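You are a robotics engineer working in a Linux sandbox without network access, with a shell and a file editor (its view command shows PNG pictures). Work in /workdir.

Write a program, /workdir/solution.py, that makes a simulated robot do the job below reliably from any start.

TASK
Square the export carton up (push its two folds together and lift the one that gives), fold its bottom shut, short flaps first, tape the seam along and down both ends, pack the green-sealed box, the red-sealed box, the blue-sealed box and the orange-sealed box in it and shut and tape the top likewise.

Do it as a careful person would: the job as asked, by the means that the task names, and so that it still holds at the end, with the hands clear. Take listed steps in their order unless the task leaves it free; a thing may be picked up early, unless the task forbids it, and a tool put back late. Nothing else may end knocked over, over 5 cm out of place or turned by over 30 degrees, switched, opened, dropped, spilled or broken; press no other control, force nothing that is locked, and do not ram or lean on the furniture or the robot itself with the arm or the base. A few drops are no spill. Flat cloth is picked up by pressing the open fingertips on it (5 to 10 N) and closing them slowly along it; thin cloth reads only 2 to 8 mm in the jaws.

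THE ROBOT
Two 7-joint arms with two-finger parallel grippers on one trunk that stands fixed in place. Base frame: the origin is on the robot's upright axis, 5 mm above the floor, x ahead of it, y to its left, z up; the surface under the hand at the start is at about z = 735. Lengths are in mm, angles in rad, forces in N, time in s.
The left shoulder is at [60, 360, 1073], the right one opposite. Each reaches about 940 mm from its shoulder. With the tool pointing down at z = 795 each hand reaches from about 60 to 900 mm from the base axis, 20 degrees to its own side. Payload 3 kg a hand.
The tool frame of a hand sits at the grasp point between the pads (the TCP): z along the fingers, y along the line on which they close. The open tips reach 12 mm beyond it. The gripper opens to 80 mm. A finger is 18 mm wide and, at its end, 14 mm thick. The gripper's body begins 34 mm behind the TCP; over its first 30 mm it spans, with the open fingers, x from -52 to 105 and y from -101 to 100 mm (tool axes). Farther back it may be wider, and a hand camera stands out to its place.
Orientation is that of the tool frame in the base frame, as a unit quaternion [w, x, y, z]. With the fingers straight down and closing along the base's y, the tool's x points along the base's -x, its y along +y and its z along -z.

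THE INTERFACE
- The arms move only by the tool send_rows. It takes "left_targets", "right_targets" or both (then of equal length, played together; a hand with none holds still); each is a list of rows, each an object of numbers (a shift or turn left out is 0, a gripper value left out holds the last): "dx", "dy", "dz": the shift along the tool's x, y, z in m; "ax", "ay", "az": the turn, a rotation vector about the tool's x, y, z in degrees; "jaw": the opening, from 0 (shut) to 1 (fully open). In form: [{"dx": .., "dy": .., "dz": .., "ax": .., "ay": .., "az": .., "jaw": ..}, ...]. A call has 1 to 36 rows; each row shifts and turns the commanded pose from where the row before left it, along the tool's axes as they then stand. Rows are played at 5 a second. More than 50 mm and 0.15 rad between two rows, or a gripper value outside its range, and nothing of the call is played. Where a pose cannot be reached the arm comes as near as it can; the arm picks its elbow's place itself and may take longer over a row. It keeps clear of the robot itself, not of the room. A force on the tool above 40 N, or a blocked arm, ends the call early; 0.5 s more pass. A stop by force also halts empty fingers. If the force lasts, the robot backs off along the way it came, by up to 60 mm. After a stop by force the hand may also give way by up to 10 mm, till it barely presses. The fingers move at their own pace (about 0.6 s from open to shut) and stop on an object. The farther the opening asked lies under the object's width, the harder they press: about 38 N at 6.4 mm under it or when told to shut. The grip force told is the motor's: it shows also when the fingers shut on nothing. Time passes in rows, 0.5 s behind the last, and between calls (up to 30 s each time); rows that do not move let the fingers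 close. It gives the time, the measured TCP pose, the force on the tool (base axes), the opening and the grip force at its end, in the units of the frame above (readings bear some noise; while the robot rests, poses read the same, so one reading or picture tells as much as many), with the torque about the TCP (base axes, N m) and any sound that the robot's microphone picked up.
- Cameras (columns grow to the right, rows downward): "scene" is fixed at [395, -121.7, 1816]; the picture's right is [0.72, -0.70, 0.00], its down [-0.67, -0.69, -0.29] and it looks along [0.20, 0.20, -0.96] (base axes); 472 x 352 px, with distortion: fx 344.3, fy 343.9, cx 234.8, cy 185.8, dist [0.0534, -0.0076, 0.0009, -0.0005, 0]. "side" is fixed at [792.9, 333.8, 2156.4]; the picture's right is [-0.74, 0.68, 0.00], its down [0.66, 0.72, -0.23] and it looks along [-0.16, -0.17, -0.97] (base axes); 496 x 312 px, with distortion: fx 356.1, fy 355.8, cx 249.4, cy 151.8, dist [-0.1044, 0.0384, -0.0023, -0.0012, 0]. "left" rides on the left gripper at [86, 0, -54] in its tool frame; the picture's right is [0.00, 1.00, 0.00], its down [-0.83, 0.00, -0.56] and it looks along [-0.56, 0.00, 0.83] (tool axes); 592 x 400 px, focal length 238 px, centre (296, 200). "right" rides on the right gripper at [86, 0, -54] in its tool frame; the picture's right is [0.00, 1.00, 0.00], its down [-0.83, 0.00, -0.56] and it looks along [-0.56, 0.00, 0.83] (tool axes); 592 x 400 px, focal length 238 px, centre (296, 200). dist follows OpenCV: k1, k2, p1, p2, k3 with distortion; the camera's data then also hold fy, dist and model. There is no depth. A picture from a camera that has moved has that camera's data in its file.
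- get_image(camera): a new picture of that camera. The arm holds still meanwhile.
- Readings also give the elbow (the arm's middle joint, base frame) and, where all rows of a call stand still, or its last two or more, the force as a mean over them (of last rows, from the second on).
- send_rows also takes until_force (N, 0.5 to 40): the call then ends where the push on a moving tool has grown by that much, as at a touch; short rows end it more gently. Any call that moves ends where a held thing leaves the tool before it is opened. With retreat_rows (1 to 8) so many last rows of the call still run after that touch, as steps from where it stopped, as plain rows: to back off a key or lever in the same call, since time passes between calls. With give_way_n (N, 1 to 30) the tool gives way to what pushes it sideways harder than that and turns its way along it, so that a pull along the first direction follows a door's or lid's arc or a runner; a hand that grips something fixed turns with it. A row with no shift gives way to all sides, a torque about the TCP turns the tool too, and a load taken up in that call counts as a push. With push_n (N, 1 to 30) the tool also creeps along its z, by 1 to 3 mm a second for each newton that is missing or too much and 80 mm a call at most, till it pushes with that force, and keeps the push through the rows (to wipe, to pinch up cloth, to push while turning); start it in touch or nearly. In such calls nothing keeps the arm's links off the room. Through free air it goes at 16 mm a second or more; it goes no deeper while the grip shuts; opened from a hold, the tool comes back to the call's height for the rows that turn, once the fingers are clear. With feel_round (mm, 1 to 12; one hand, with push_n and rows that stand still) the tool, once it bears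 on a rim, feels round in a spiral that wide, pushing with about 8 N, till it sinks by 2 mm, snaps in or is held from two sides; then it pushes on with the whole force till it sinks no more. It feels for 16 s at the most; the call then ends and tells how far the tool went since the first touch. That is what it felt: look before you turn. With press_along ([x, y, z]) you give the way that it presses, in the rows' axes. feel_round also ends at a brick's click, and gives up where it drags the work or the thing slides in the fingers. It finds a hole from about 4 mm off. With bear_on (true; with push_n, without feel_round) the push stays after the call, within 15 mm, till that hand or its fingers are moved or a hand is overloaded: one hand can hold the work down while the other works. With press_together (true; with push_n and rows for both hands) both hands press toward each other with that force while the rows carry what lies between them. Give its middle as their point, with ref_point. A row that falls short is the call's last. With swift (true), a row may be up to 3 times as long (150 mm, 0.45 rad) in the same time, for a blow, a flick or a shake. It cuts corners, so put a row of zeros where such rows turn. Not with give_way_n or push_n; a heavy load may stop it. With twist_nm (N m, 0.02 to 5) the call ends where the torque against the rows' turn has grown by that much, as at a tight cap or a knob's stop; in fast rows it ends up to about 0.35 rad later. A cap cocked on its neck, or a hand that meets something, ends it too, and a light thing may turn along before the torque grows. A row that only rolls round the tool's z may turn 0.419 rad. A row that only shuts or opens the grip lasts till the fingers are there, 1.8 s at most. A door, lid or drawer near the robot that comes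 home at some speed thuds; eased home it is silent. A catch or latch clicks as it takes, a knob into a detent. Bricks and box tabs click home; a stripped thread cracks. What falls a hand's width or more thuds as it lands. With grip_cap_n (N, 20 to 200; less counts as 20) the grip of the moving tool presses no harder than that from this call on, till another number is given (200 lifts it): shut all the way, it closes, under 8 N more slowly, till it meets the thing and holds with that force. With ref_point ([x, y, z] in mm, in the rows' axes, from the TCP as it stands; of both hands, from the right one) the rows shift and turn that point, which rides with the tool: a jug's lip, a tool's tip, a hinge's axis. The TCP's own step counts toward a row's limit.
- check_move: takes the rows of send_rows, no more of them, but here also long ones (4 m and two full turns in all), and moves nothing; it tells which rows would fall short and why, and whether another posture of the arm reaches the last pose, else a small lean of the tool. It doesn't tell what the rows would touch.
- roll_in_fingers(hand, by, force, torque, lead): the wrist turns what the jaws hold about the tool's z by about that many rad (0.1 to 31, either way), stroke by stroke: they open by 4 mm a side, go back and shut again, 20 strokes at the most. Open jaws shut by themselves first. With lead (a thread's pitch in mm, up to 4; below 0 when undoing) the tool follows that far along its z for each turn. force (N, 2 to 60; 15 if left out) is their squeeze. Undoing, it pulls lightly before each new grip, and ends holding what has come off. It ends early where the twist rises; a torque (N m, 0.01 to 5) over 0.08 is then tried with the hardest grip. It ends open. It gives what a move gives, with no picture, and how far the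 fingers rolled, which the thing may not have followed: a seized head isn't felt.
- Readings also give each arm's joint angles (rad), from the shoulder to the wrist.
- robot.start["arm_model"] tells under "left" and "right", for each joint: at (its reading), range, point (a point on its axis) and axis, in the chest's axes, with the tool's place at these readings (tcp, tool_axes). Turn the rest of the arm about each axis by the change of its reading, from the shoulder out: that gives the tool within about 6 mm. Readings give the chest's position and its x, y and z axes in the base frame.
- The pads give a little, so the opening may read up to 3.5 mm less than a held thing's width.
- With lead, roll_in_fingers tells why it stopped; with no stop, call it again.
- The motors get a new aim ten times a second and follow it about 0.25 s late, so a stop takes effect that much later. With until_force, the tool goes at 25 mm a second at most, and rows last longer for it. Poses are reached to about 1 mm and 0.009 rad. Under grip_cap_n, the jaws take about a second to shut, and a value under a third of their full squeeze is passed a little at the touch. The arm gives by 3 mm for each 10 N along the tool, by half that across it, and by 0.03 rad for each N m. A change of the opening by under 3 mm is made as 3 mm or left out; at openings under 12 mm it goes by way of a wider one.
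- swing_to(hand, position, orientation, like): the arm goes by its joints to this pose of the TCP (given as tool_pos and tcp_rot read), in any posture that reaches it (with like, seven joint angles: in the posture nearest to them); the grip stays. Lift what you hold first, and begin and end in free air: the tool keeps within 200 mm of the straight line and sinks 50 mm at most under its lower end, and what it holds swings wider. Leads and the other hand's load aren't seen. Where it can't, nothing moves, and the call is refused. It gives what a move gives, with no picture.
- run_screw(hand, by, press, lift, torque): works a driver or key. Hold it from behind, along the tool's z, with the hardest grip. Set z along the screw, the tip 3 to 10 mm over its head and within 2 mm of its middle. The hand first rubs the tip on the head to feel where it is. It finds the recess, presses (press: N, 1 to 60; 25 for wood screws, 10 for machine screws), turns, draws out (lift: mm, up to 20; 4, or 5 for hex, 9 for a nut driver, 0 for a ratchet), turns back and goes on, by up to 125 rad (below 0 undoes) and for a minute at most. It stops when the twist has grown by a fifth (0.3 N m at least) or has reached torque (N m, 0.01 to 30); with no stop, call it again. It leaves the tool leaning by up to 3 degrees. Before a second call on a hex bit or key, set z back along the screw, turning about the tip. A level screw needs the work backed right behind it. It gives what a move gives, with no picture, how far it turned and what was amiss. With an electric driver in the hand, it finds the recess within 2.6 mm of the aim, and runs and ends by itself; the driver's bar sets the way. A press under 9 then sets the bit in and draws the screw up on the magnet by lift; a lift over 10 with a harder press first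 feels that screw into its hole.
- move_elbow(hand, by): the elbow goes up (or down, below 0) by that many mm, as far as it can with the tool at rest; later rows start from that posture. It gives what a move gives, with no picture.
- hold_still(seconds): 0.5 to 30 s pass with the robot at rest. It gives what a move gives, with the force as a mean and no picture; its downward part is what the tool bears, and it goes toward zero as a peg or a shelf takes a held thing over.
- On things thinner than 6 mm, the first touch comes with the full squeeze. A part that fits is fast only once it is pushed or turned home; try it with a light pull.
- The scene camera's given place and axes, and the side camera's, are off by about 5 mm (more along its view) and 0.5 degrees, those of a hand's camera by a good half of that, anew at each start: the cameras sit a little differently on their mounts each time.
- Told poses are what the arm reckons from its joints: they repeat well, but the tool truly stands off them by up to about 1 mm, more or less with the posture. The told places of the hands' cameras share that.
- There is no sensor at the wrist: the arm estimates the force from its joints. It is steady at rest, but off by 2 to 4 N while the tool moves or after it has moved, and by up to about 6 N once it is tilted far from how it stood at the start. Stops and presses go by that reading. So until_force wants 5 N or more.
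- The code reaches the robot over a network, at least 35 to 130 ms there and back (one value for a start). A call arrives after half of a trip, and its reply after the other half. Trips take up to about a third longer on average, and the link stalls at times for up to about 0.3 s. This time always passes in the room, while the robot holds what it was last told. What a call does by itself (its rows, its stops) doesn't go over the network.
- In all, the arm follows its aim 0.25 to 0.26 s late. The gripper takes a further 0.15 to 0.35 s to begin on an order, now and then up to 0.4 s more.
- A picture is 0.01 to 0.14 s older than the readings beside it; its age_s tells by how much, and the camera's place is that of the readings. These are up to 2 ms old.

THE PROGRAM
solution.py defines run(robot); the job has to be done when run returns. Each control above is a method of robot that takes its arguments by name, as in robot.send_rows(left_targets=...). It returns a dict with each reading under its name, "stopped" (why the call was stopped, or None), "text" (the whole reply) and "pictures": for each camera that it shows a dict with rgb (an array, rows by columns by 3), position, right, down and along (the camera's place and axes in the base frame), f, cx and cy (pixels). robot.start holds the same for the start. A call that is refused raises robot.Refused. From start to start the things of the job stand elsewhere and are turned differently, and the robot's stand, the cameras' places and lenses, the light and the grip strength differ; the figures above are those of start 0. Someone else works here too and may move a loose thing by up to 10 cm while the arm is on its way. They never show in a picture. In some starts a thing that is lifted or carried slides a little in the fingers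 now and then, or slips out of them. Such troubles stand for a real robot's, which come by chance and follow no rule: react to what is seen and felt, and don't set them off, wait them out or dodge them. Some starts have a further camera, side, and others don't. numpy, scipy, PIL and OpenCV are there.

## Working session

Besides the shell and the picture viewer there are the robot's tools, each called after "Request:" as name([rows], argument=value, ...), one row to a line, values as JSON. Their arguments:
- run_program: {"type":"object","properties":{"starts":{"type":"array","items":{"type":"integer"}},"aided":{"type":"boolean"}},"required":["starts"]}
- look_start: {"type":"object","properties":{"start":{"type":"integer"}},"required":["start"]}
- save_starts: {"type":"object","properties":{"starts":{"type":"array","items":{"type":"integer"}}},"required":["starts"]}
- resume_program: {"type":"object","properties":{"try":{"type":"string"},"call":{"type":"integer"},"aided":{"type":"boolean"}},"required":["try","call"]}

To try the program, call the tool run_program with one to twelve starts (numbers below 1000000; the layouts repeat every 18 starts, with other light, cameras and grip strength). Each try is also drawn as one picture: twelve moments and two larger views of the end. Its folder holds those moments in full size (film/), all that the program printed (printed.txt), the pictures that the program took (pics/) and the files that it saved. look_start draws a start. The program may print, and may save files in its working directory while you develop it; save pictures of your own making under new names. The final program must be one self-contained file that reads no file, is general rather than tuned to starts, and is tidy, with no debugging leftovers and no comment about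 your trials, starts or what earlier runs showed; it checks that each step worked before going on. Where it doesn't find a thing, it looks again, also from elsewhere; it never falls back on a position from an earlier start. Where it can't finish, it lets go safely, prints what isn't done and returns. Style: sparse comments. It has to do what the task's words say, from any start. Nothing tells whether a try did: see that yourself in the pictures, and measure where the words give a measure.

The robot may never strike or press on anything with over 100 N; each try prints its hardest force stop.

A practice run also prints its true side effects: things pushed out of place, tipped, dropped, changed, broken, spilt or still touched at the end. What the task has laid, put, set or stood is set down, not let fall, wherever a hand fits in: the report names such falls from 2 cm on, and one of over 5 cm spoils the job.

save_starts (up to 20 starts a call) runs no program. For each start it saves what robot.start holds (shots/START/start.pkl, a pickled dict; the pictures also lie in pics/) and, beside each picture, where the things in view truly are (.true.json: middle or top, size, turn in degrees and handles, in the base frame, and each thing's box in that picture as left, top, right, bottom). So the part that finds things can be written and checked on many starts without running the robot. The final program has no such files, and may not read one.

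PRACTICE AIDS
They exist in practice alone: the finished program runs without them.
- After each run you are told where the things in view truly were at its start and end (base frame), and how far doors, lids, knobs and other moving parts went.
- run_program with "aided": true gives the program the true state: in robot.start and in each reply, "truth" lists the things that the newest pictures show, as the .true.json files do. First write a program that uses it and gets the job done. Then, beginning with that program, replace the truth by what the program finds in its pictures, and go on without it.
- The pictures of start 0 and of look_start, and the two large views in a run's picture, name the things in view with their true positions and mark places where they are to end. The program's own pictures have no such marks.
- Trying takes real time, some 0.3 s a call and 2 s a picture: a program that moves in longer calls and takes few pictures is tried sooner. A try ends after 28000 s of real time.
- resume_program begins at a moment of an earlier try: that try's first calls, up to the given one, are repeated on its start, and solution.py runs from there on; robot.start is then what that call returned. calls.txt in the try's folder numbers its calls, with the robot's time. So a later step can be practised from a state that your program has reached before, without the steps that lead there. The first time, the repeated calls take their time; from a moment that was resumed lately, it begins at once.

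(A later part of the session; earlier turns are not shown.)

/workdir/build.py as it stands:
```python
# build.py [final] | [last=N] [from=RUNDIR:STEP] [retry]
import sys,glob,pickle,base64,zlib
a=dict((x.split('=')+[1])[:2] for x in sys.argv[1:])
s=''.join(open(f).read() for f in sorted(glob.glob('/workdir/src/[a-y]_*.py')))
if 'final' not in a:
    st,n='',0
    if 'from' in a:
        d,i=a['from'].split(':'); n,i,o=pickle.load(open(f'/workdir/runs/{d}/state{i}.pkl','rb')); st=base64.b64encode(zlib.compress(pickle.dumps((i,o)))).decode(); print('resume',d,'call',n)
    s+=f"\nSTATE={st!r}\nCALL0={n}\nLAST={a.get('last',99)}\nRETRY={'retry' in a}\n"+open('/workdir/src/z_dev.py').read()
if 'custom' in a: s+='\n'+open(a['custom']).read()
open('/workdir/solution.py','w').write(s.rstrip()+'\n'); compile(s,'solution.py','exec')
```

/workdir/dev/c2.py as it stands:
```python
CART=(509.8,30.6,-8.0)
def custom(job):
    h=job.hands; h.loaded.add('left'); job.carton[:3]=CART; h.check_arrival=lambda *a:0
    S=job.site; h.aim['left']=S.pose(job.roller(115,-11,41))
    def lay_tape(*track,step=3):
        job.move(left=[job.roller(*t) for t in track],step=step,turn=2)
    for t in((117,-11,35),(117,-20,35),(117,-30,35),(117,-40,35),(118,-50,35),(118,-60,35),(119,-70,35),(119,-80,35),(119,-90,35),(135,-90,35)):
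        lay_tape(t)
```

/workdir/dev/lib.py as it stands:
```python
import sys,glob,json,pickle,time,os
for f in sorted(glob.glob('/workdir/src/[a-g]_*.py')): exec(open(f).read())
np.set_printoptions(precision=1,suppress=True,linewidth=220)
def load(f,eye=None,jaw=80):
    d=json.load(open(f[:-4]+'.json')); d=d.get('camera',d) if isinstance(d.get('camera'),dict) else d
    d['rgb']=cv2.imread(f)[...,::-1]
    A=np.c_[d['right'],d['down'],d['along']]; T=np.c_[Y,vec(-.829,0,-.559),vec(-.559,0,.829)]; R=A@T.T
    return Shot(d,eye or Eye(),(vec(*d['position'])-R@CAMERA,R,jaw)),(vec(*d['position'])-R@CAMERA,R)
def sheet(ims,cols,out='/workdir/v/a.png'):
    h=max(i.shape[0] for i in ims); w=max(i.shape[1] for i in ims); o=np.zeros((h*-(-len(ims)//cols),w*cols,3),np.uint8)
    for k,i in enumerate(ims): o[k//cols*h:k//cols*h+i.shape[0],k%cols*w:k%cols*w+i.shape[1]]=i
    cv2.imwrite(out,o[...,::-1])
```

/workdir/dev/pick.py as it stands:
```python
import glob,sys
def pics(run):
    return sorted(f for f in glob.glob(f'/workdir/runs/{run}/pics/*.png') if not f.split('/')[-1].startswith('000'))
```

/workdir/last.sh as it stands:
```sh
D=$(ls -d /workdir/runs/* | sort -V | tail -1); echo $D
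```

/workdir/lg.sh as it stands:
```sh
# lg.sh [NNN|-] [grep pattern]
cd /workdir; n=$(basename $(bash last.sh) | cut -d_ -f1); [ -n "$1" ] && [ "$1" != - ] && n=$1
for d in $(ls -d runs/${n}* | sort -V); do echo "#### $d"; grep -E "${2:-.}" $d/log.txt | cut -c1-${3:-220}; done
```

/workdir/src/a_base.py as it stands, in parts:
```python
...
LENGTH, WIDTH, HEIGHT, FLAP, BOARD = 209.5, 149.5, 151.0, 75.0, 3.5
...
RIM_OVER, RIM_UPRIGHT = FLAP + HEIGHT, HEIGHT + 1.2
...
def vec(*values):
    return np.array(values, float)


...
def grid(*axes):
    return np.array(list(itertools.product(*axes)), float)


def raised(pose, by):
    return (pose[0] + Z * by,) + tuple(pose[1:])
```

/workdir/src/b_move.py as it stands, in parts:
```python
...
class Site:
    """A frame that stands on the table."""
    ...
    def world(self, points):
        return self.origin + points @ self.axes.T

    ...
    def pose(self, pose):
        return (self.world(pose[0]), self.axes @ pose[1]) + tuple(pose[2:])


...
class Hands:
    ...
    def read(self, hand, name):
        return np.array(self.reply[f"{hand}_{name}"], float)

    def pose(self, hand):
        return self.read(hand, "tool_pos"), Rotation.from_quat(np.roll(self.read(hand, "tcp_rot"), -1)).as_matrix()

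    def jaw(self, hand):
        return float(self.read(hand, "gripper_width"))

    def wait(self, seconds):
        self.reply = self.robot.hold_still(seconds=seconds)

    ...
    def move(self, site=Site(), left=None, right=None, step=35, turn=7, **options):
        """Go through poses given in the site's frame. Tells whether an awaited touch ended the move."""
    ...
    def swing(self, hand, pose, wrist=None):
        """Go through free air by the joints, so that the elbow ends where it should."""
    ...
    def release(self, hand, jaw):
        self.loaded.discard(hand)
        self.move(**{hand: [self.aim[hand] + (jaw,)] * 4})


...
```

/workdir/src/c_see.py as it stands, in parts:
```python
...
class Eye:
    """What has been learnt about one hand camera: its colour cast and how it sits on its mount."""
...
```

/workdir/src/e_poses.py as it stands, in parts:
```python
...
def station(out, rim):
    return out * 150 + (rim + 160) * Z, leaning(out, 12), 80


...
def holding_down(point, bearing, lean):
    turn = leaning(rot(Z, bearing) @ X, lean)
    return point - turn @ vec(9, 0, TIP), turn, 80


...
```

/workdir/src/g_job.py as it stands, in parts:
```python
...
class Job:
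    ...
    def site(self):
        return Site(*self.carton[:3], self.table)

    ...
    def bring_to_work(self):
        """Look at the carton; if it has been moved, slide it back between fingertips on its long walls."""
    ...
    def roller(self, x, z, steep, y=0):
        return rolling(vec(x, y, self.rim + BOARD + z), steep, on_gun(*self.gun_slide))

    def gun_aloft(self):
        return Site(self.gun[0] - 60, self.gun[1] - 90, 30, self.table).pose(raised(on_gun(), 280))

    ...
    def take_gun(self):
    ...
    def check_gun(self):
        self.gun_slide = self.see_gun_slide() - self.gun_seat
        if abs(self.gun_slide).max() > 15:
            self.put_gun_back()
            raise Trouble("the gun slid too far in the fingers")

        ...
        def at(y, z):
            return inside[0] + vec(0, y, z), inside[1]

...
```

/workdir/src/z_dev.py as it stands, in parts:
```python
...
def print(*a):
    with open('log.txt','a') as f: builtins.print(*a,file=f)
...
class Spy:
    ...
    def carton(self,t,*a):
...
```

Request:
resume_program(try="073_start3", call=207, aided=true)

```text
start 3: the program ran to its end; ended at 460 s after 10 calls; force stops 0; side effects: ship front bottom is still touched; ship gun is still touched; picture: runs/079_start3/film.png
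truly, at the start (base frame, mm): green-sealed box middle [678.0, -236.0, 815.0], turned -39.0 degrees; export carton inside top [626.0, 270.0, 827.0], turned -102.0 degrees; red-sealed box middle [716.0, -192.0, 815.0], turned -39.0 degrees; blue-sealed box middle [751.0, -146.0, 815.0], turned -39.0 degrees; orange-sealed box middle [789.0, -102.0, 815.0], turned -39.0 degrees; export carton front bottom flap middle [583.0, 279.0, 750.0], turned to 0.0 degrees (shut 90.0, open 0.0); export carton left bottom flap middle [593.0, 308.0, 757.0], turned to 0.0 degrees (shut 90.0, open 0.0); export carton back bottom flap middle [551.0, 133.0, 759.0], turned to 0.0 degrees (shut 90.0, open 0.0); export carton right bottom flap middle [548.0, 103.0, 753.0], turned to -0.0 degrees (shut 90.0, open 0.0); export carton left wall middle [700.0, 285.0, 757.0], turned to 2.0 degrees (shut 90.0, open 0.0); export carton back wall middle [662.0, 109.0, 759.0], turned to 178.0 degrees (shut 90.0, open 0.0); export carton right wall middle [656.0, 79.0, 753.0], turned to 2.0 degrees (shut 90.0, open 0.0); ribbed foam stand middle [732.0, -169.0, 765.0], turned -39.0 degrees; red tape gun middle [629.0, 495.0, 777.0], turned 15.0 degrees
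truly, at the end (base frame, mm): export carton middle [497.0, -49.0, 900.0], turned -8.0 degrees; green-sealed box middle [678.0, -236.0, 815.0], turned -39.0 degrees; export carton inside top [507.0, 27.0, 969.0], turned -8.0 degrees; red-sealed box middle [716.0, -192.0, 815.0], turned -39.0 degrees; blue-sealed box middle [751.0, -146.0, 815.0], turned -39.0 degrees; orange-sealed box middle [789.0, -102.0, 815.0], turned -39.0 degrees; export carton front bottom flap middle [502.0, -11.0, 975.0], turned to 90.3 degrees (shut 90.0, open 0.0); red tape gun middle [727.0, 0.0, 1009.0], turned 172.0 degrees; export carton left bottom flap middle [440.0, 36.0, 972.0], turned to 90.0 degrees (shut 90.0, open 0.0); export carton right bottom flap middle [577.0, 19.0, 972.0], turned to 90.0 degrees (shut 90.0, open 0.0); export carton back bottom flap middle [515.0, 65.0, 975.0], turned to 90.3 degrees (shut 90.0, open 0.0); export carton right wall middle [614.0, 13.0, 900.0], turned to 88.8 degrees (shut 90.0, open 0.0); export carton left wall middle [403.0, 42.0, 900.0], turned to 88.8 degrees (shut 90.0, open 0.0); export carton back wall middle [521.0, 103.0, 900.0], turned to 91.2 degrees (shut 90.0, open 0.0); ribbed foam stand middle [732.0, -169.0, 765.0], turned -39.0 degrees; carton leaflet middle [1054.0, 240.0, 881.0], turned -82.0 degrees
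truly, parts that move: export carton front bottom flap turns from 90 (shut) to 0 (open) degrees: 0 at the start, 0 to 90.3 on the way, 90.3 at the end; export carton left bottom flap turns from 90 (shut) to 0 (open) degrees: 0 at the start, 0 to 90 on the way, 90 at the end; export carton back bottom flap turns from 90 (shut) to 0 (open) degrees: 0 at the start, 0 to 90.3 on the way, 90.3 at the end; export carton right bottom flap turns from 90 (shut) to 0 (open) degrees: -0 at the start, -0 to 90 on the way, 90 at the end; export carton left wall turns from 90 (shut) to 0 (open) degrees: 2 at the start, 2 to 88.8 on the way, 88.8 at the end; export carton back wall turns from 90 (shut) to 0 (open) degrees: 178 at the start, 91.2 to 178 on the way, 91.2 at the end; export carton right wall turns from 90 (shut) to 0 (open) degrees: 2 at the start, 2 to 88.8 on the way, 88.8 at the end
```

```bash
cd /workdir && bash lg.sh - . 200 | sed 's/WALL\[[^]]*\]//'
```

```text
#### runs/079_start3
  156 lay_tape l F[3 -1 -3] w22.1 T-0.51 c[-1 -3 1] yaw0  in[0 0 0] gun[119 -1 -12] st35 
  157 lay_tape l F[3 1 -2] w22.1 T-0.31 c[-1 -3 1] yaw0  in[0 -1 -1] gun[121 -2 -23] st35 
  158 lay_tape l F[2 1 -2] w22.1 T-0.40 c[-1 -3 1] yaw0  in[-1 0 -1] gun[120 -1 -31] st35 
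  159 lay_tape l F[3 0 -2] w22.1 T-0.49 c[-1 -3 1] yaw0  in[-1 0 -1] gun[120 -1 -41] st35 
  160 lay_tape l F[3 0 -2] w22.1 T-0.38 c[-1 -3 1] yaw0  in[-1 0 -1] gun[120 -1 -51] st35 
  161 lay_tape l F[2 1 -2] w22.1 T-0.37 c[-1 -3 1] yaw0  in[0 0 -1] gun[119 -1 -61] st34 
  162 lay_tape l F[3 0 -1] w22.1 T-0.38 c[-1 -3 1] yaw0  in[0 0 0] gun[120 0 -71] st34 
  163 lay_tape l F[3 0 -2] w22.1 T-0.47 c[-1 -3 1] yaw0  in[0 0 -1] gun[121 -1 -81] st35 
  164 lay_tape l F[2 0 -2] w22.1 T-0.49 c[-1 -3 1] yaw0  in[0 0 -1] gun[121 0 -91] st35 
  165 lay_tape l F[3 0 -4] w22.1 T-0.20 c[-1 -3 1] yaw0  in[-1 0 -1] gun[133 0 -93] st35  left hand out of reach, approached as far as the arm can: row 6 (row 6: the arm is stretched; short by 5.0 mm 
```

```bash
cd /workdir && sed -i 's/job.roller(115,-11,41)/job.roller(119,-11,41)/' dev/c2.py; cut -c1-70 runs/079_start3/q.txt | sed -n '1p;7p;10p'
python3 build.py from=073_start3:9 custom=dev/c2.py
```

```text
156 send_rows lay_tape 446.8 [7 61 12 43 69 94 -48][370 304 1158][756 
162 send_rows lay_tape 454.9 [7 64 12 44 68 93 -52][375 303 1137][758 
165 send_rows lay_tape 459.5 [8 78 17 24 63 95 -46][379 291 1063][769 
resume 073_start3 call 155
```

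Request:
resume_program(try="073_start3", call=207)

```text
start 3: the program ran to its end; ended at 460 s after 10 calls; force stops 0; side effects: ship front bottom is still touched; ship gun is still touched; picture: runs/080_start3/film.png
truly, at the start (base frame, mm): green-sealed box middle [678.0, -236.0, 815.0], turned -39.0 degrees; export carton inside top [626.0, 270.0, 827.0], turned -102.0 degrees; red-sealed box middle [716.0, -192.0, 815.0], turned -39.0 degrees; blue-sealed box middle [751.0, -146.0, 815.0], turned -39.0 degrees; orange-sealed box middle [789.0, -102.0, 815.0], turned -39.0 degrees; export carton front bottom flap middle [583.0, 279.0, 750.0], turned to 0.0 degrees (shut 90.0, open 0.0); export carton left bottom flap middle [593.0, 308.0, 757.0], turned to 0.0 degrees (shut 90.0, open 0.0); export carton back bottom flap middle [551.0, 133.0, 759.0], turned to 0.0 degrees (shut 90.0, open 0.0); export carton right bottom flap middle [548.0, 103.0, 753.0], turned to -0.0 degrees (shut 90.0, open 0.0); export carton left wall middle [700.0, 285.0, 757.0], turned to 2.0 degrees (shut 90.0, open 0.0); export carton back wall middle [662.0, 109.0, 759.0], turned to 178.0 degrees (shut 90.0, open 0.0); export carton right wall middle [656.0, 79.0, 753.0], turned to 2.0 degrees (shut 90.0, open 0.0); ribbed foam stand middle [732.0, -169.0, 765.0], turned -39.0 degrees; red tape gun middle [629.0, 495.0, 777.0], turned 15.0 degrees
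truly, at the end (base frame, mm): export carton middle [497.0, -49.0, 900.0], turned -8.0 degrees; green-sealed box middle [678.0, -236.0, 815.0], turned -39.0 degrees; export carton inside top [507.0, 27.0, 969.0], turned -8.0 degrees; red-sealed box middle [716.0, -192.0, 815.0], turned -39.0 degrees; blue-sealed box middle [751.0, -146.0, 815.0], turned -39.0 degrees; orange-sealed box middle [789.0, -102.0, 815.0], turned -39.0 degrees; export carton front bottom flap middle [502.0, -11.0, 975.0], turned to 90.3 degrees (shut 90.0, open 0.0); red tape gun middle [727.0, 0.0, 1008.0], turned 172.0 degrees; export carton right bottom flap middle [577.0, 19.0, 972.0], turned to 90.0 degrees (shut 90.0, open 0.0); export carton left bottom flap middle [440.0, 36.0, 972.0], turned to 90.0 degrees (shut 90.0, open 0.0); export carton back bottom flap middle [515.0, 65.0, 975.0], turned to 90.3 degrees (shut 90.0, open 0.0); export carton right wall middle [614.0, 13.0, 900.0], turned to 88.8 degrees (shut 90.0, open 0.0); export carton left wall middle [403.0, 42.0, 900.0], turned to 88.8 degrees (shut 90.0, open 0.0); export carton back wall middle [520.0, 103.0, 900.0], turned to 91.2 degrees (shut 90.0, open 0.0); ribbed foam stand middle [732.0, -169.0, 765.0], turned -39.0 degrees; carton leaflet middle [1054.0, 240.0, 881.0], turned -82.0 degrees
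truly, parts that move: export carton front bottom flap turns from 90 (shut) to 0 (open) degrees: 0 at the start, 0 to 90.3 on the way, 90.3 at the end; export carton left bottom flap turns from 90 (shut) to 0 (open) degrees: 0 at the start, 0 to 90 on the way, 90 at the end; export carton back bottom flap turns from 90 (shut) to 0 (open) degrees: 0 at the start, 0 to 90.3 on the way, 90.3 at the end; export carton right bottom flap turns from 90 (shut) to 0 (open) degrees: -0 at the start, -0 to 90 on the way, 90 at the end; export carton left wall turns from 90 (shut) to 0 (open) degrees: 2 at the start, 2 to 88.8 on the way, 88.8 at the end; export carton back wall turns from 90 (shut) to 0 (open) degrees: 178 at the start, 91.2 to 178 on the way, 91.2 at the end; export carton right wall turns from 90 (shut) to 0 (open) degrees: 2 at the start, 2 to 88.8 on the way, 88.8 at the end
```

```bash
cd /workdir && bash lg.sh - . 200 | sed 's/WALL\[[^]]*\]//'
```

```text
#### runs/080_start3
  156 lay_tape l F[5 -1 -3] w22.1 T-0.85  heard: rip
  157 lay_tape l F[7 0 -2] w22.1 T-0.64 
  158 lay_tape l F[5 1 -2] w22.1 T-0.76 
  159 lay_tape l F[6 -1 -2] w22.3 T-0.93  heard: rip
  160 lay_tape l F[4 0 -2] w22.3 T-0.71 
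  161 lay_tape l F[4 0 -2] w22.3 T-0.60 
  162 lay_tape l F[3 -1 -1] w22.3 T-0.39 
  163 lay_tape l F[5 -1 -2] w22.3 T-0.77 
  164 lay_tape l F[5 0 -2] w22.3 T-0.60 
  165 lay_tape l F[3 -1 -4] w22.3 T-0.25 
```

```bash
cd /workdir && grep -v "^#" runs/077_start3/log.txt | head -13 | cut -c1-120;  grep -v "^#" runs/078_start3/log.txt | grep -n -E "heard|^  15[6-9]|^  161" | cut -c1-100; grep -v "^#" runs/078_start3/log.txt | grep heard | grep -o "heard.*"
```

```text
off [-0.4  0.6 -3.3] grip 27.8
  156  r F[1 0 24] w79.8 
  157  l F[2 0 -3] w22.1 
  158  l F[2 0 -3] w22.1 
  159  l F[2 0 -3] w22.1 
  160  l F[2 0 -3] w22.1 
  161  l F[2 0 -3] w22.1 
  162  l F[2 1 -1] w22.1  heard: snap, rip
  163  l F[2 1 -3] w22.1  heard: rip, rip, rip
  164  l F[2 1 -2] w22.1 
  165  l F[3 0 -2] w22.1  heard: rip
  166  l F[3 0 -3] w22.1  left hand out of reach, approached as far as the arm can: row 34 (row 34: the arm is stretched
Traceback (most recent call last):
1:  156  r F[1 -1 -2] w79.8 
2:  157  r F[0 1 -1] w79.8 
3:  158  l F[2 -1 -4] w22.1  heard: snap, rip
4:  159  l F[3 0 0] w21.8  heard: snap, rip
5:  161  l F[4 0 -3] w22.1 
36:  194  l F[4 0 -4] w22.1  heard: snap
heard: snap, rip
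heard: snap, rip
heard: snap
```

```bash
cd /workdir && cat > dev/unwrap.py <<'E'
exec(open('/workdir/dev/pick.py').read())
exec(open('/workdir/dev/lib.py').read())
def views(r,n):
    sh,guess,spread,s,lie,table,t=pickle.load(open(f'/workdir/runs/{r}/see{n}.pkl','rb')); p=pics(r)[n-len(sh):n]; out=[]
    for f,(place,gain,mount,hand) in zip(p,sh):
        e=Eye(); e.gain,e.mount=gain,mount; out.append(load(f,e)[0])
    return out,Site(*s[:3],table),(RIM_OVER if lie=='over' else RIM_UPRIGHT)
if __name__=='__main__':
  ims=[]
  for r,ns in(('073_start3',(48,89)),('073_start6',(52,93)),('073_start7',(54,95))):
    for n in ns:
        shots,S,rim=views(r,n)
        for shot,side in zip(shots,(-1,1)):
            P=S.world(grid((side*108.25,),np.arange(-75,75,.8),rim+3.5-np.arange(-8,150,.8))).reshape(188,-1,3).transpose(1,0,2)
            rgb=np.stack([shot.at(shot.rgb[...,k],P) for k in range(3)],-1); rgb=np.clip(rgb/np.median(rgb[...,1])*110,0,255)
            w=shot.at(shot.warm,P); w=np.clip((w-np.median(w))*300+100,0,255)
            ims+= [np.uint8(rgb),np.uint8(np.dstack([w]*3))]
  sheet(ims,8)
E
python3 dev/unwrap.py
```

```text
(no output)
```

View /workdir/v/a.png

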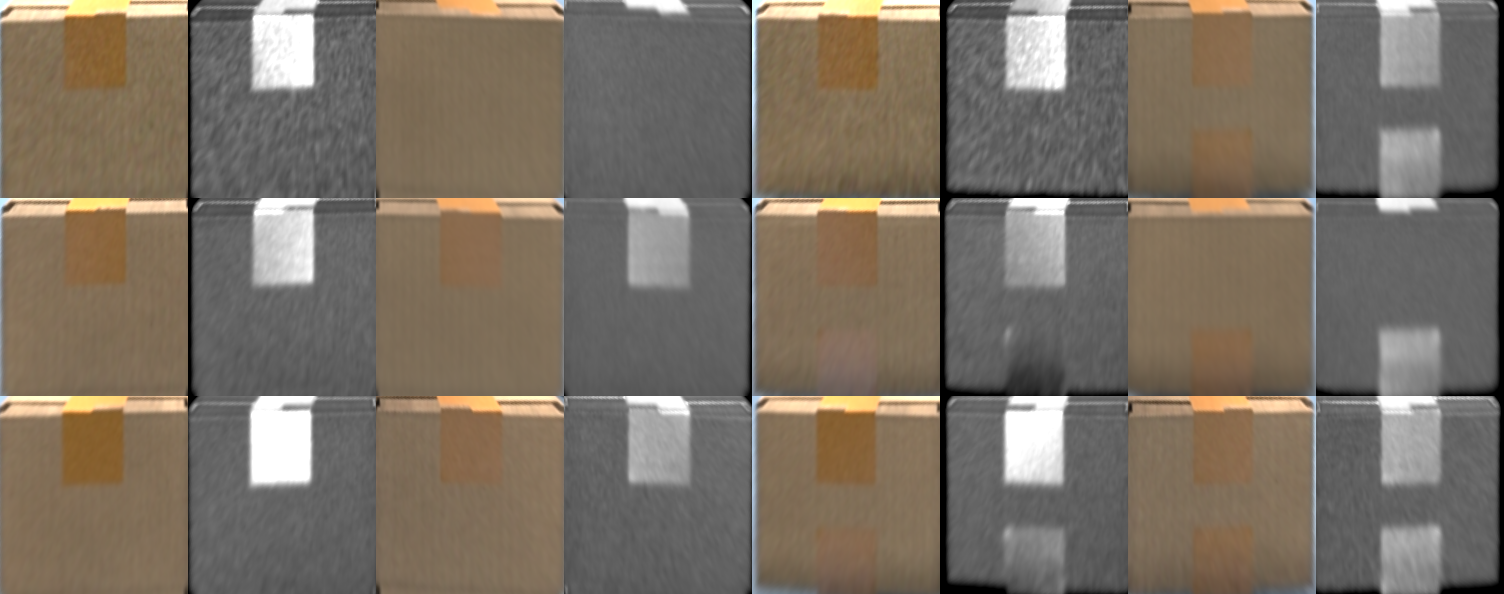

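```bash
cd /workdir && cat > dev/c2.py <<'E'
CART=(509.8,30.6,-8.0)
def custom(job):
    h=job.hands; h.loaded.add('left'); job.carton[:3]=CART; h.check_arrival=lambda *a:0
    S=job.site
    p=job.roller(-65,8.5,88); h.aim['left']=S.pose(p)
    def go(*track,step=4):
        job.move(left=[job.roller(*t) for t in track],step=step,turn=3)
    def probe(f,n):
        for i in range(n):
            h.heard=''; go(f(i)); P,R=h.pose('left'); A,B=h.aim['left']
            print('#',np.round(f(i),1),'F',h.read('left','force')@S.axes,'T %.2f'%(h.read('left','torque')@S.axes[:,1]),'r %.2f'%np.degrees(Rotation.from_matrix(R@B.T).as_rotvec()@S.axes[:,1]),h.jaw('left'),h.heard)
            if h.heard: break
    h.move(right=raised(h.aim['right'],-4),step=3)
    go(*np.linspace((-65,8.5,88),(60,9,42),9)); go((60,18,42),(78,18,42)); probe(lambda i:(78,15-i*.5,42),16)
    go((78,9,42),(96,9,42),(96,20,42),(127,20,42),(125,-12,42)); probe(lambda i:(121-i,-12,42),14)
    go((125,-12,42),(125,-30,34)); probe(lambda i:(121-i,-30,34),14)
    go((125,-30,34),(125,-50,42)); probe(lambda i:(121-i,-50,42),14)
E
python3 build.py from=073_start3:9 custom=dev/c2.py
```

```text
resume 073_start3 call 155
```

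Request:
resume_program(try="073_start3", call=191)

```text
start 3: the program ran to its end; ended at 475 s after 48 calls; force stops 0; side effects: ship front bottom is still touched; ship gun is still touched; picture: runs/081_start3/film.png
truly, at the start (base frame, mm): green-sealed box middle [678.0, -236.0, 815.0], turned -39.0 degrees; export carton inside top [626.0, 270.0, 827.0], turned -102.0 degrees; red-sealed box middle [716.0, -192.0, 815.0], turned -39.0 degrees; blue-sealed box middle [751.0, -146.0, 815.0], turned -39.0 degrees; orange-sealed box middle [789.0, -102.0, 815.0], turned -39.0 degrees; export carton front bottom flap middle [583.0, 279.0, 750.0], turned to 0.0 degrees (shut 90.0, open 0.0); export carton left bottom flap middle [593.0, 308.0, 757.0], turned to 0.0 degrees (shut 90.0, open 0.0); export carton back bottom flap middle [551.0, 133.0, 759.0], turned to 0.0 degrees (shut 90.0, open 0.0); export carton right bottom flap middle [548.0, 103.0, 753.0], turned to -0.0 degrees (shut 90.0, open 0.0); export carton left wall middle [700.0, 285.0, 757.0], turned to 2.0 degrees (shut 90.0, open 0.0); export carton back wall middle [662.0, 109.0, 759.0], turned to 178.0 degrees (shut 90.0, open 0.0); export carton right wall middle [656.0, 79.0, 753.0], turned to 2.0 degrees (shut 90.0, open 0.0); ribbed foam stand middle [732.0, -169.0, 765.0], turned -39.0 degrees; red tape gun middle [629.0, 495.0, 777.0], turned 15.0 degrees
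truly, at the end (base frame, mm): export carton middle [497.0, -49.0, 900.0], turned -8.0 degrees; green-sealed box middle [678.0, -236.0, 815.0], turned -39.0 degrees; export carton inside top [507.0, 27.0, 969.0], turned -8.0 degrees; red-sealed box middle [716.0, -192.0, 815.0], turned -39.0 degrees; blue-sealed box middle [751.0, -146.0, 815.0], turned -39.0 degrees; orange-sealed box middle [789.0, -102.0, 815.0], turned -39.0 degrees; export carton front bottom flap middle [502.0, -11.0, 975.0], turned to 90.3 degrees (shut 90.0, open 0.0); red tape gun middle [693.0, 4.0, 1058.0], turned 171.0 degrees; export carton right bottom flap middle [577.0, 18.0, 971.0], turned to 90.0 degrees (shut 90.0, open 0.0); export carton left bottom flap middle [440.0, 36.0, 971.0], turned to 90.0 degrees (shut 90.0, open 0.0); export carton back bottom flap middle [515.0, 65.0, 975.0], turned to 90.2 degrees (shut 90.0, open 0.0); export carton right wall middle [614.0, 13.0, 900.0], turned to 88.8 degrees (shut 90.0, open 0.0); export carton left wall middle [403.0, 42.0, 900.0], turned to 88.8 degrees (shut 90.0, open 0.0); export carton back wall middle [520.0, 103.0, 900.0], turned to 91.2 degrees (shut 90.0, open 0.0); export carton right top flap middle [614.0, 12.0, 790.0], turned to 0.1 degrees (shut 90.0, open 0.0); export carton back top flap middle [520.0, 103.0, 786.0], turned to 0.7 degrees (shut 90.0, open 0.0)
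truly, parts that move: export carton front bottom flap turns from 90 (shut) to 0 (open) degrees: 0 at the start, 0 to 90.3 on the way, 90.3 at the end; export carton left bottom flap turns from 90 (shut) to 0 (open) degrees: 0 at the start, 0 to 90 on the way, 90 at the end; export carton back bottom flap turns from 90 (shut) to 0 (open) degrees: 0 at the start, 0 to 90.3 on the way, 90.2 at the end; export carton right bottom flap turns from 90 (shut) to 0 (open) degrees: -0 at the start, -0 to 90 on the way, 90 at the end; export carton left wall turns from 90 (shut) to 0 (open) degrees: 2 at the start, 2 to 88.8 on the way, 88.8 at the end; export carton back wall turns from 90 (shut) to 0 (open) degrees: 178 at the start, 91.2 to 178 on the way, 91.2 at the end; export carton right wall turns from 90 (shut) to 0 (open) degrees: 2 at the start, 2 to 88.8 on the way, 88.8 at the end; export carton right top flap turns from 90 (shut) to 0 (open) degrees: 0.1 at the start, 0.1 to 0.1 on the way, 0.1 at the end
```

```bash
cd /workdir && bash lg.sh - '^#|off|rror|Trouble' 200
```

```text
#### runs/081_start3
# [78. 15. 42.] F [ 1.8  0.9 -3.8] T -0.20 r -0.41 22.1 
# [78.  14.5 42. ] F [ 1.8  1.  -3.9] T -0.21 r -0.41 22.1 
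# [78. 14. 42.] F [ 2.6  0.3 -2.8] T -0.29 r -0.41 22.1 
# [78.  13.5 42. ] F [ 2.5  0.1 -2.6] T -0.27 r -0.41 22.1 
# [78. 13. 42.] F [ 1.8  1.3 -2.7] T -0.31 r -0.41 22.1 
# [78.  12.5 42. ] F [ 2.6  1.2 -3.1] T -0.30 r -0.41 22.1 
# [78. 12. 42.] F [ 2.4  1.2 -2.8] T -0.33 r -0.41 22.1 
# [78.  11.5 42. ] F [ 2.6  0.8 -2.8] T -0.24 r -0.41 22.1 
# [78. 11. 42.] F [3.5 1.4 0.5] T 0.05 r 0.03 21.8 
# [78.  10.5 42. ] F [4.5 0.9 1.8] T 0.23 r 0.54 21.8  rip
# [121 -12  42] F [ 3.   0.6 -3.6] T -0.25 r -0.33 22.1 
# [120 -12  42] F [ 2.9  1.2 -3.4] T -0.35 r -0.26 22.1 
# [119 -12  42] F [ 2.7  1.  -2.8] T -0.34 r -0.26 22.1 
# [118 -12  42] F [ 3.7  1.1 -3.5] T -0.31 r -0.33 22.1 
# [117 -12  42] F [ 5.6 -0.5 -3.2] T -0.54 r -0.41 22.1 
# [116 -12  42] F [ 6.  -0.5 -4.2] T -0.77 r -0.75 22.1 
# [115 -12  42] F [ 5.9 -0.8 -3.7] T -0.79 r -0.84 22.1 
# [114 -12  42] F [ 6.8 -0.7 -4.2] T -0.76 r -0.87 22.3 
# [113 -12  42] F [ 6.9 -1.4 -3.2] T -0.78 r -0.92 22.3 
# [112 -12  42] F [ 7.3  0.  -3.3] T -0.77 r -0.95 22.5  rip
# [121 -30  34] F [ 2.9  0.5 -3.7] T -0.37 r -0.22 22.5 
# [120 -30  34] F [ 3.6  0.9 -2.8] T -0.37 r -0.05 22.5 
# [119 -30  34] F [ 2.7  0.5 -3.7] T -0.37 r -0.15 22.5 
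# [118 -30  34] F [ 4.4  0.2 -3.8] T -0.33 r -0.22 22.5 
# [117 -30  34] F [ 4.2  0.2 -3.7] T -0.40 r -0.05 22.5 
# [116 -30  34] F [ 3.1  0.  -2.9] T -0.40 r -0.23 22.5 
# [115 -30  34] F [ 3.1  0.2 -2.8] T -0.44 r -0.14 22.5 
# [114 -30  34] F [ 5.  -0.7 -1.9] T -0.65 r -0.49 22.5 
# [113 -30  34] F [ 6.3 -0.  -2.6] T -0.75 r -0.83 22.5 
# [112 -30  34] F [ 7.  -0.2 -2.5] T -0.86 r -1.00 22.5  rip
# [121 -50  42] F [ 4.   0.5 -2.5] T -0.39 r -0.31 22.3 
# [120 -50  42] F [ 3.6  1.  -2.9] T -0.31 r -0.31 22.3 
# [119 -50  42] F [ 3.2  0.9 -2.7] T -0.33 r -0.31 22.3 
# [118 -50  42] F [ 2.2  0.6 -3.1] T -0.36 r -0.31 22.3 
# [117 -50  42] F [ 3.4  0.2 -4.2] T -0.30 r -0.31 22.3 
# [116 -50  42] F [ 3.  -0.7 -3.9] T -0.37 r -0.31 22.3 
# [115 -50  42] F [ 3.4  0.2 -2.4] T -0.35 r -0.32 22.3 
# [114 -50  42] F [ 5.6 -0.1 -2.6] T -0.64 r -0.57 22.3 
# [113 -50  42] F [ 6.6  0.4 -3. ] T -0.72 r -0.75 22.3 
# [112 -50  42] F [ 7.2  1.3 -2.6] T -0.80 r -0.94 22.5  rip
```

```bash
cd /workdir && cat > dev/c2.py <<'E'
def custom(job):
    h=job.hands; job.gun_seat,job.gun_slide=np.zeros((2,2)); job.tries=0
    job.bring_to_work(); job.take_gun(); h.swing('left',job.gun_aloft())
    h.swing("left", job.site.pose(job.roller(-135, 60, 90, 125)))
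    job.move(right=station(-Y, job.rim)); job.check_gun(); print('# slide',job.gun_slide,h.reply['left_grip_force'],repr(job.carton[:3]))
    holder=lambda x,y,z: holding_down(vec(x, y, job.rim + BOARD + z), *((-90, 45) if y else (-45, 30)))
    job.move(right=holder(40, 0, 80)); job.move(right=holder(40, 0, -9), step=8)
    job.move(left=[job.roller(-135, 20, 90, 110), job.roller(-132, -20, 92, 60), job.roller(-128, -58, 95)], step=15)
    print('# call',h.robot.n)
    S=job.site
    def go(*track,step=3):
        h.heard=''; job.move(left=[job.roller(*t) for t in track],step=step,turn=3)
        print('#',np.round(track[-1],1),step,'F',h.read('left','force')@S.axes,'T %.2f'%(h.read('left','torque')@S.axes[:,1]),h.jaw('left'),h.heard); return h.heard
    x=-124; go((x,-58,95)); t0=h.read('left','torque')@S.axes[:,1]
    while h.read('left','torque')@S.axes[:,1]<t0+.3 and x<-110: x+=1.5; go((x,-58,95))
    for z in(-58,-30,-10):
        go((x,z,95))
        for back,depth in((0,3),(0,6),(6,5),(15,6),(30,8)):
            if go(*[(x-back,z,95)]*(back>0),(x+depth,z,95),step=45): break
        go((x,z,95))
E
python3 build.py from=069_start4:9 custom=dev/c2.py
```

```text
resume 069_start4 call 155
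```

Request:
resume_program(try="069_start4", call=155)

```text
start 4: the program ran to its end; ended at 417 s after 40 calls; force stops 0; side effects: ship back bottom is still touched; ship front bottom is still touched; ship gun is still touched; picture: runs/082_start4/film.png
truly, at the start (base frame, mm): green-sealed box middle [700.0, -343.0, 810.0], turned 34.0 degrees; export carton inside top [524.0, 155.0, 821.0], turned -155.0 degrees; red-sealed box middle [670.0, -293.0, 810.0], turned 34.0 degrees; blue-sealed box middle [636.0, -246.0, 810.0], turned 34.0 degrees; orange-sealed box middle [606.0, -197.0, 810.0], turned 34.0 degrees; ribbed foam stand middle [652.0, -270.0, 760.0], turned 34.0 degrees; export carton left wall middle [581.0, 104.0, 751.0], turned to 2.0 degrees (shut 90.0, open 0.0); export carton left bottom flap middle [534.0, 204.0, 751.0], turned to 0.0 degrees (shut 90.0, open 0.0); export carton back top flap middle [465.0, -75.0, 754.0], turned to 0.0 degrees (shut 90.0, open 0.0); export carton front bottom flap middle [505.0, 195.0, 745.0], turned to 0.0 degrees (shut 90.0, open 0.0); export carton right top flap middle [436.0, -84.0, 747.0], turned to -0.0 degrees (shut 90.0, open 0.0); export carton left top flap middle [627.0, 4.0, 751.0], turned to 0.0 degrees (shut 90.0, open 0.0); export carton front top flap middle [601.0, -12.0, 745.0], turned to 0.0 degrees (shut 90.0, open 0.0); export carton back wall middle [417.0, 29.0, 754.0], turned to 178.0 degrees (shut 90.0, open 0.0); export carton back bottom flap middle [369.0, 132.0, 754.0], turned to 0.0 degrees (shut 90.0, open 0.0)
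truly, at the end (base frame, mm): export carton middle [408.0, -40.0, 894.0], turned -27.0 degrees; green-sealed box middle [700.0, -343.0, 810.0], turned 34.0 degrees; export carton inside top [443.0, 29.0, 964.0], turned -27.0 degrees; red-sealed box middle [670.0, -293.0, 810.0], turned 34.0 degrees; blue-sealed box middle [636.0, -246.0, 810.0], turned 34.0 degrees; orange-sealed box middle [606.0, -197.0, 810.0], turned 34.0 degrees; export carton right bottom flap middle [506.0, -2.0, 966.0], turned to 90.1 degrees (shut 90.0, open 0.0); export carton back bottom flap middle [463.0, 62.0, 970.0], turned to 90.3 degrees (shut 90.0, open 0.0); export carton front bottom flap middle [425.0, -6.0, 970.0], turned to 90.3 degrees (shut 90.0, open 0.0); red tape gun middle [285.0, 116.0, 1100.0], turned -27.0 degrees; export carton left bottom flap middle [383.0, 58.0, 966.0], turned to 90.1 degrees (shut 90.0, open 0.0); export carton right wall middle [540.0, -20.0, 894.0], turned to 88.5 degrees (shut 90.0, open 0.0); export carton back wall middle [481.0, 96.0, 894.0], turned to 91.5 degrees (shut 90.0, open 0.0); export carton left wall middle [349.0, 76.0, 894.0], turned to 88.5 degrees (shut 90.0, open 0.0); export carton right top flap middle [540.0, -20.0, 784.0], turned to -0.0 degrees (shut 90.0, open 0.0); export carton front top flap middle [409.0, -38.0, 781.0], turned to 3.8 degrees (shut 90.0, open 0.0)
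truly, parts that move: export carton left wall turns from 90 (shut) to 0 (open) degrees: 2 at the start, 2 to 88.6 on the way, 88.5 at the end; export carton left bottom flap turns from 90 (shut) to 0 (open) degrees: 0 at the start, 0 to 90.1 on the way, 90.1 at the end; export carton back top flap turns from 90 (shut) to 0 (open) degrees: 0 at the start, 0 to 1.6 on the way, 1.1 at the end; export carton front bottom flap turns from 90 (shut) to 0 (open) degrees: 0 at the start, 0 to 90.3 on the way, 90.3 at the end; export carton right top flap turns from 90 (shut) to 0 (open) degrees: -0 at the start, -0 to -0 on the way, -0 at the end; export carton left top flap turns from 90 (shut) to 0 (open) degrees: 0 at the start, 0 to 1.4 on the way, 1.4 at the end; export carton front top flap turns from 90 (shut) to 0 (open) degrees: 0 at the start, 0 to 3.8 on the way, 3.8 at the end; export carton back wall turns from 90 (shut) to 0 (open) degrees: 178 at the start, 91.4 to 178 on the way, 91.5 at the end
```

```bash
cd /workdir && bash lg.sh - '^#|off|rror|Trouble|File' 200
```

```text
#### runs/082_start4
# slide [10.6  0.9] 23.2 array([446. ,  32.1, -27.4])
# call 178
# [-124  -58   95] 3 F [-2.5 -0.4 -3.8] T -0.08 22.0 
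# [-122.5  -58.    95. ] 3 F [-2.5 -0.5 -3.9] T -0.06 22.0 
# [-121.  -58.   95.] 3 F [-2.8 -0.9 -3.8] T -0.08 22.0 
# [-119.5  -58.    95. ] 3 F [-2.7 -0.6 -3.9] T -0.08 22.0 
# [-118.  -58.   95.] 3 F [-4.2 -0.5 -4. ] T 0.26 22.0 
# [-118.  -58.   95.] 3 F [-4.6 -0.3 -4.1] T 0.35 22.0 
# [-115.  -58.   95.] 45 F [-5.6 -0.2 -4. ] T 0.57 22.0 
# [-112.  -58.   95.] 45 F [-5.9 -0.2 -3.5] T 0.77 22.2  rip
# [-118.  -58.   95.] 3 F [-1.5  0.  -2.8] T 0.12 22.1 
# [-118.  -30.   95.] 3 F [-2.6  0.  -4.1] T 0.18 22.0 
# [-115.  -30.   95.] 45 F [-4.7  0.2 -3.9] T 0.49 22.0 
# [-112.  -30.   95.] 45 F [-5.9  0.1 -3.5] T 0.70 22.1  rip
# [-118.  -30.   95.] 3 F [-1.8 -0.7 -3.5] T 0.24 22.1 
# [-118.  -10.   95.] 3 F [-1.9 -0.3 -3.9] T 0.20 22.0 
# [-115.  -10.   95.] 45 F [-3.7 -0.8 -3.3] T 0.55 22.0 
# [-112.  -10.   95.] 45 F [-5.  -0.7 -3.2] T 0.79 22.1  rip
# [-118.  -10.   95.] 3 F [-1.2 -0.6 -4.3] T 0.22 22.0 
```

```bash
cd /workdir && cat > dev/t7.py <<'E'
__name__='x'
exec(open('/workdir/dev/unwrap.py').read())
for r,ns in(('073_start3',(48,89)),('073_start6',(52,93)),('073_start7',(54,95))):
    for n in ns:
        shots,S,rim=views(r,n)
        for shot,end in zip(shots,(-1,1)):
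            line=np.r_[grid(end*np.linspace(9,94,6),(0,),(rim+3.5,)),grid((end*108.25,),(0,),rim-vec(14,31,48))]
            def at(im,ys): return shot.at(cv2.blur(im,(3,3)),S.world(line[:,None]+grid((0,),ys,(0,)))).mean(axis=1)
            mid,side=range(-16,17,4),np.r_[-52:-31:4,32:53:4]
            print(r,n,end,*[np.int32(100*(at(im,mid)-at(im,side))) for im in(shot.warm,shot.green,shot.light)])
E
python3 dev/t7.py; grep -E "open_carton|follow" runs/073_start4/log.txt | cut -c1-220 | head -20
```

```text
073_start3 48 -1 [63 62 62 58 54 52 53 51 49] [12 11 11 10  8  7  9  9  8] [-15 -14 -16 -16 -12 -12 -14 -12  -9]
073_start3 48 1 [64 62 59 54 51 48  0  0  0] [12 11 10  8  7  6  0  0  0] [-14 -18 -22 -19 -13 -13   0   0   1]
073_start3 89 -1 [64 62 61 56 47 39 44 42 43] [12 11 11  9  6  3  6  6  5] [-17 -17 -16 -13 -11 -11 -12 -11 -10]
073_start3 89 1 [64 62 57 54 50 47 22 21 19] [12 11  9  9  7  6  0  0  0] [-16 -17 -22 -17 -12 -12  -5  -4  -3]
073_start6 52 -1 [65 64 64 63 62 61 37 37 36] [12 12 12 11 11 11  3  4  4] [-15 -13 -16 -16 -14 -13  -8  -7  -8]
073_start6 52 1 [61 61 59 56 51 47 19 18 18] [11 11 10  9  7  5 -1 -1 -1] [-15 -15 -16 -17 -15 -15  -5  -4  -4]
073_start6 93 -1 [62 62 63 62 61 61 22 20 16] [11 11 11 11 11 10  0 -1 -1] [-16 -16 -16 -16 -16 -15  -9  -9  -6]
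073_start6 93 1 [61 60 59 56 52 47  0  0  0] [10 10 10  9  7  6  0  0  0] [-16 -16 -15 -15 -14 -15  -2  -1  -1]
073_start7 54 -1 [42 40 45 51 55 55 69 65 64] [ 4  3  5  7  8  8 17 15 14] [-16 -13 -13 -16 -15 -14 -15 -13 -13]
073_start7 54 1 [54 53 52 50 48 45 21 20 19] [8 8 7 7 6 5 0 0 0] [-16 -13 -14 -14 -12 -13  -7  -6  -6]
073_start7 95 -1 [47 50 53 55 55 54 56 50 44] [ 5  7  8  8  8  8 10  9  7] [-19 -17 -16 -15 -16 -16 -17 -15 -13]
073_start7 95 1 [53 53 51 49 47 44 24 23 22] [8 8 7 6 6 5 1 0 0] [-17 -14 -14 -13 -12 -14  -8  -7  -6]
  62 open_carton swing l F[-1 0 1] w80.0 near[-179 -1 4] far[180 -1 10] L[-102 234] R[207 400] th2
  63 open_carton swing r F[0 0 1] w80.0 near[-179 -1 5] far[180 -1 10] L[-102 234] R[153 238] th2
  64 open_carton l F[0 0 1] w80.0 r F[0 0 0] w60.0 near[-179 -1 5] far[180 -1 10] L[-102 234] R[153 238] th2
  67 open_carton l F[-1 -1 2] w80.0 r F[-1 1 2] w60.0 near[-180 -1 5] far[179 -1 10] L[-194 38] R[162 72] th2
  68 open_carton l F[-1 0 0] w80.0 near[-180 -1 5] far[179 -1 10] L[-194 13] R[162 72] th2
  69 open_carton r F[-1 0 0] w60.0 near[-180 -1 5] far[179 -1 10] L[-194 14] R[156 25] th2
  70 open_carton l F[23 22 0] w80.0 r F[-26 -20 1] w66.7 near[-180 -4 9] far[179 -1 7] L[-190 17] R[148 23] th2
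  71 open_carton l F[8 8 0] w80.0 r F[-6 -6 8] w61.3 near[-106 -1 15] far[178 -1 134] L[-120 17] R[150 152] th63
  72 open_carton l F[0 0 1] w80.0 r F[0 1 -1] w60.0 near[-171 0 4] far[180 -1 54] L[-192 14] R[162 69] th19
  73 open_carton r F[-2 1 1] w57.0 near[-177 -1 12] far[179 0 32] L[-192 14] R[153 37] th13
  74 open_carton l F[14 12 -1] w80.0 near[-170 -3 15] far[186 -1 31] L[-179 15] R[159 37] th13
  75 open_carton l F[12 10 -3] w80.0 r F[-11 -9 4] w56.7 near[-165 -3 15] far[184 -1 57] L[-175 15] R[158 63] th23
  76 open_carton l F[1 2 2] w80.0 r F[-2 0 2] w27.9 near[-26 -2 4] far[173 -1 276] L[-42 18] R[166 264] th41 stopped in row 32 (right hand): the held thing left the tool
  77 open_carton l F[0 2 2] w80.0 r F[-6 -5 11] w20.0 near[-39 -2 4] far[176 -1 279] L[-53 19] R[167 267] th27
  101 open_carton swing r F[0 1 0] w80.0 near[-179 -1 5] far[180 0 18] L[-49 370] R[152 238] th5
  102 open_carton swing l F[-2 0 1] w79.8 near[-179 -1 5] far[180 0 18] L[-102 234] R[152 238] th5
  103 open_carton l F[-1 0 1] w79.8 r F[-1 0 -1] w59.8 near[-179 -1 5] far[180 0 18] L[-102 234] R[152 238] th5
  106 open_carton l F[-1 0 1] w79.8 r F[0 1 0] w59.8 near[-180 -1 5] far[179 0 18] L[-195 38] R[162 73] th5
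  107 open_carton l F[0 -1 1] w79.8 near[-180 -1 5] far[179 0 18] L[-194 14] R[162 73] th5
  108 open_carton r F[-1 2 0] w59.8 near[-179 -1 10] far[179 0 14] L[-194 14] R[157 26] th5
```

```bash
cd /workdir && awk '/== 12/,/== 16/' runs/073_start6/log.txt | sed 's/WALL\[[^]]*\]//' | grep -v -E "w(79|80)\.[0-9] *$|see_carton" | cut -c1-200 | head -60; cat runs/073_start6/printed.txt | tail -5
```

```text
== 12 pack the green-sealed box call 280 t 572.9 
* see_box p61 m0.64 green [840 68 873 176] err [ 0.5 -1.6 -0.8]
  288 pack l F[1 -1 0] w46.1 
  289 pack l F[1 1 1] w46.1 
  290 pack l F[1 1 0] w21.1  heard: crack
  291 pack l F[2 0 0] w20.8 
  292 pack l F[3 0 -1] w20.8 
  294 pack l F[1 0 0] w20.8 
  295 pack l F[1 0 0] w20.8 
  296 pack l F[1 0 0] w20.8 
  297 feel_down l F[0 -2 3] w20.8  stopped in row 8 (left hand): touch
  298 pack l F[0 -1 2] w28.8 
  299 pack l F[1 0 0] w28.8 
== 13 pack the red-sealed box call 300 t 615.4 
  301 pack l F[1 0 1] w28.8 
  302 pack swing l F[1 0 0] w28.8 
* see_box p64 m0.64 red [832 8 873 -4] err [-1.7 -0.8 -0.8]
  307 pack r F[-1 -1 1] w45.8 
  308 pack r F[0 -1 1] w45.8  the right forearm leant on something, up to 20 N
  309 pack r F[0 -1 13] w22.4  the right forearm leant on something, up to 22 N
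  310 pack r F[-1 -1 0] w22.1 
  311 pack r F[0 -2 1] w22.1 
  313 pack r F[-1 0 0] w22.1 
  314 pack r F[0 0 -1] w22.1 
  315 pack r F[0 0 0] w22.1 
  316 feel_down r F[0 0 0] w22.1  stopped in row 7 (right hand): touch
  317 pack r F[0 0 0] w29.1 
  318 pack r F[0 0 0] w29.1 
== 14 pack the blue-sealed box call 319 t 663.3 
  322 view_from_above r F[0 0 -1] w29.1 
  323 view_from_above swing r F[-1 0 0] w29.1 
* see_box p67 m0.82 blue [832 -50 873 -4] err [ 1.4 -0.5 -0.8]
  326 pack r F[-1 -2 1] w45.8 
  327 pack r F[0 0 2] w45.8 
  328 pack r F[-1 -1 1] w21.4 
  329 pack r F[0 0 0] w21.1 
  330 pack r F[1 -1 0] w21.1 
  332 pack r F[-1 -2 -1] w21.1 
  333 pack r F[-2 -1 -1] w21.1 
  334 pack r F[-1 0 0] w20.8  heard: crack
  335 feel_down r F[0 0 1] w20.8  stopped in row 3 (right hand): touch
  336 pack r F[0 0 1] w28.8 
  337 pack r F[0 -2 -1] w28.8 
== 15 pack the orange-sealed box call 338 t 704.5 
  341 view_from_above r F[-2 0 -2] w28.8 
  342 view_from_above swing r F[-1 0 1] w28.8 
* see_box p70 m0.96 orange [826 -108 873 -4] err [ 0.6 -0.5 -0.8]
  345 pack r F[-1 0 1] w46.1 
  346 pack r F[-1 -1 1] w46.1 
  347 pack r F[0 -1 1] w22.1 
  348 pack r F[0 0 0] w21.8 
  349 pack r F[1 -1 0] w21.8 
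  351 pack r F[-1 -1 -1] w21.8 
  352 pack r F[-1 -2 -2] w21.8 
  353 pack r F[0 0 1] w21.8 
  354 feel_down r F[-1 -2 3] w21.8 
  355 pack r F[-1 -1 2] w28.8 
  356 pack r F[0 0 0] w28.8 
== 16 fold the short top flaps call 357 t 746.6 
```

```bash
cd /workdir && cat > dev/c2.py <<'E'
def custom(job):
    h=job.hands
    for jaw,cap in((25,20),(24,20),(23,20),(22,20),(21,20),(19,20),(0,20),(0,20),(0,23)):
        h.heard=''; h.move(left=[h.aim['left']+(jaw,)],grip_cap_n=cap); a=(h.jaw('left'),h.reply['left_grip_force']); h.wait(2)
        print('#',jaw,cap,a,h.jaw('left'),h.reply['left_grip_force'],h.heard,'heard' in h.reply['text'])
        h.release('left',34)
    job.shots('left'); h.robot.get_image(camera='scene')
E
python3 build.py from=073_start6:12 custom=dev/c2.py; python3 - <<'E'
import pickle
T=pickle.load(open('/workdir/dev/T.pkl','rb'))
print(type(T),len(T)); t=T[6]; print(str(t)[:1500])
E
```

```text
resume 073_start6 call 280
<class 'dict'> 18
{'z0': np.float64(733.2046819507962), 'c': array([552.02764384,  77.94330235, 737.7291835 ]), 'yaw': np.float64(176.72310275795448), 'gun': {'name': 'red tape gun', 'centre': [819.0, 391.0, 763.0], 'size': [307.0, 125.0, 58.0], 'yaw': -1.0, 'tilt': 0, 'foot_top_z': [734.0, 792.0], 'handles': [[725.0, 376.0, 763.0]]}, 'boxes': {'green': {'name': 'green-sealed box', 'centre': [840.0, 66.0, 801.0], 'size': [165.0, 25.0, 126.0], 'yaw': 176.0, 'tilt': 0, 'foot_top_z': [738.0, 864.0]}, 'red': {'name': 'red-sealed box', 'centre': [834.0, 9.0, 801.0], 'size': [165.0, 25.0, 126.0], 'yaw': 176.0, 'tilt': 0, 'foot_top_z': [738.0, 864.0]}, 'blue': {'name': 'blue-sealed box', 'centre': [831.0, -49.0, 801.0], 'size': [165.0, 25.0, 126.0], 'yaw': 176.0, 'tilt': 0, 'foot_top_z': [738.0, 864.0]}, 'orange': {'name': 'orange-sealed box',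 'centre': [825.0, -107.0, 801.0], 'size': [165.0, 25.0, 126.0], 'yaw': 176.0, 'tilt': 0, 'foot_top_z': [738.0, 864.0]}}, 'stand': {'name': 'ribbed foam stand', 'centre': [834.0, -21.0, 751.0], 'size': [190.0, 236.0, 34.0], 'yaw': 176.0, 'tilt': 0, 'foot_top_z': [734.0, 768.0]}, 'leaflet': {'name': 'carton leaflet', 'centre': [1055.0, 58.0, 866.0], 'size': [420.0, 193.0, 265.0], 'yaw': -96.0, 'tilt': 0, 'foot_top_z': [734.0, 999.0]}, 'all': {'green-sealed box': {'name': 'green-sealed box', 'centre': [840.0, 66.0, 801.0], 'size': [165.0, 25.0, 126.0], 'yaw': 176.0, 'tilt': 0, 'foot_top_z': [738.0, 864.0]}, 'inside': {'name': 'export carton inside', 'top': [631.0,
```

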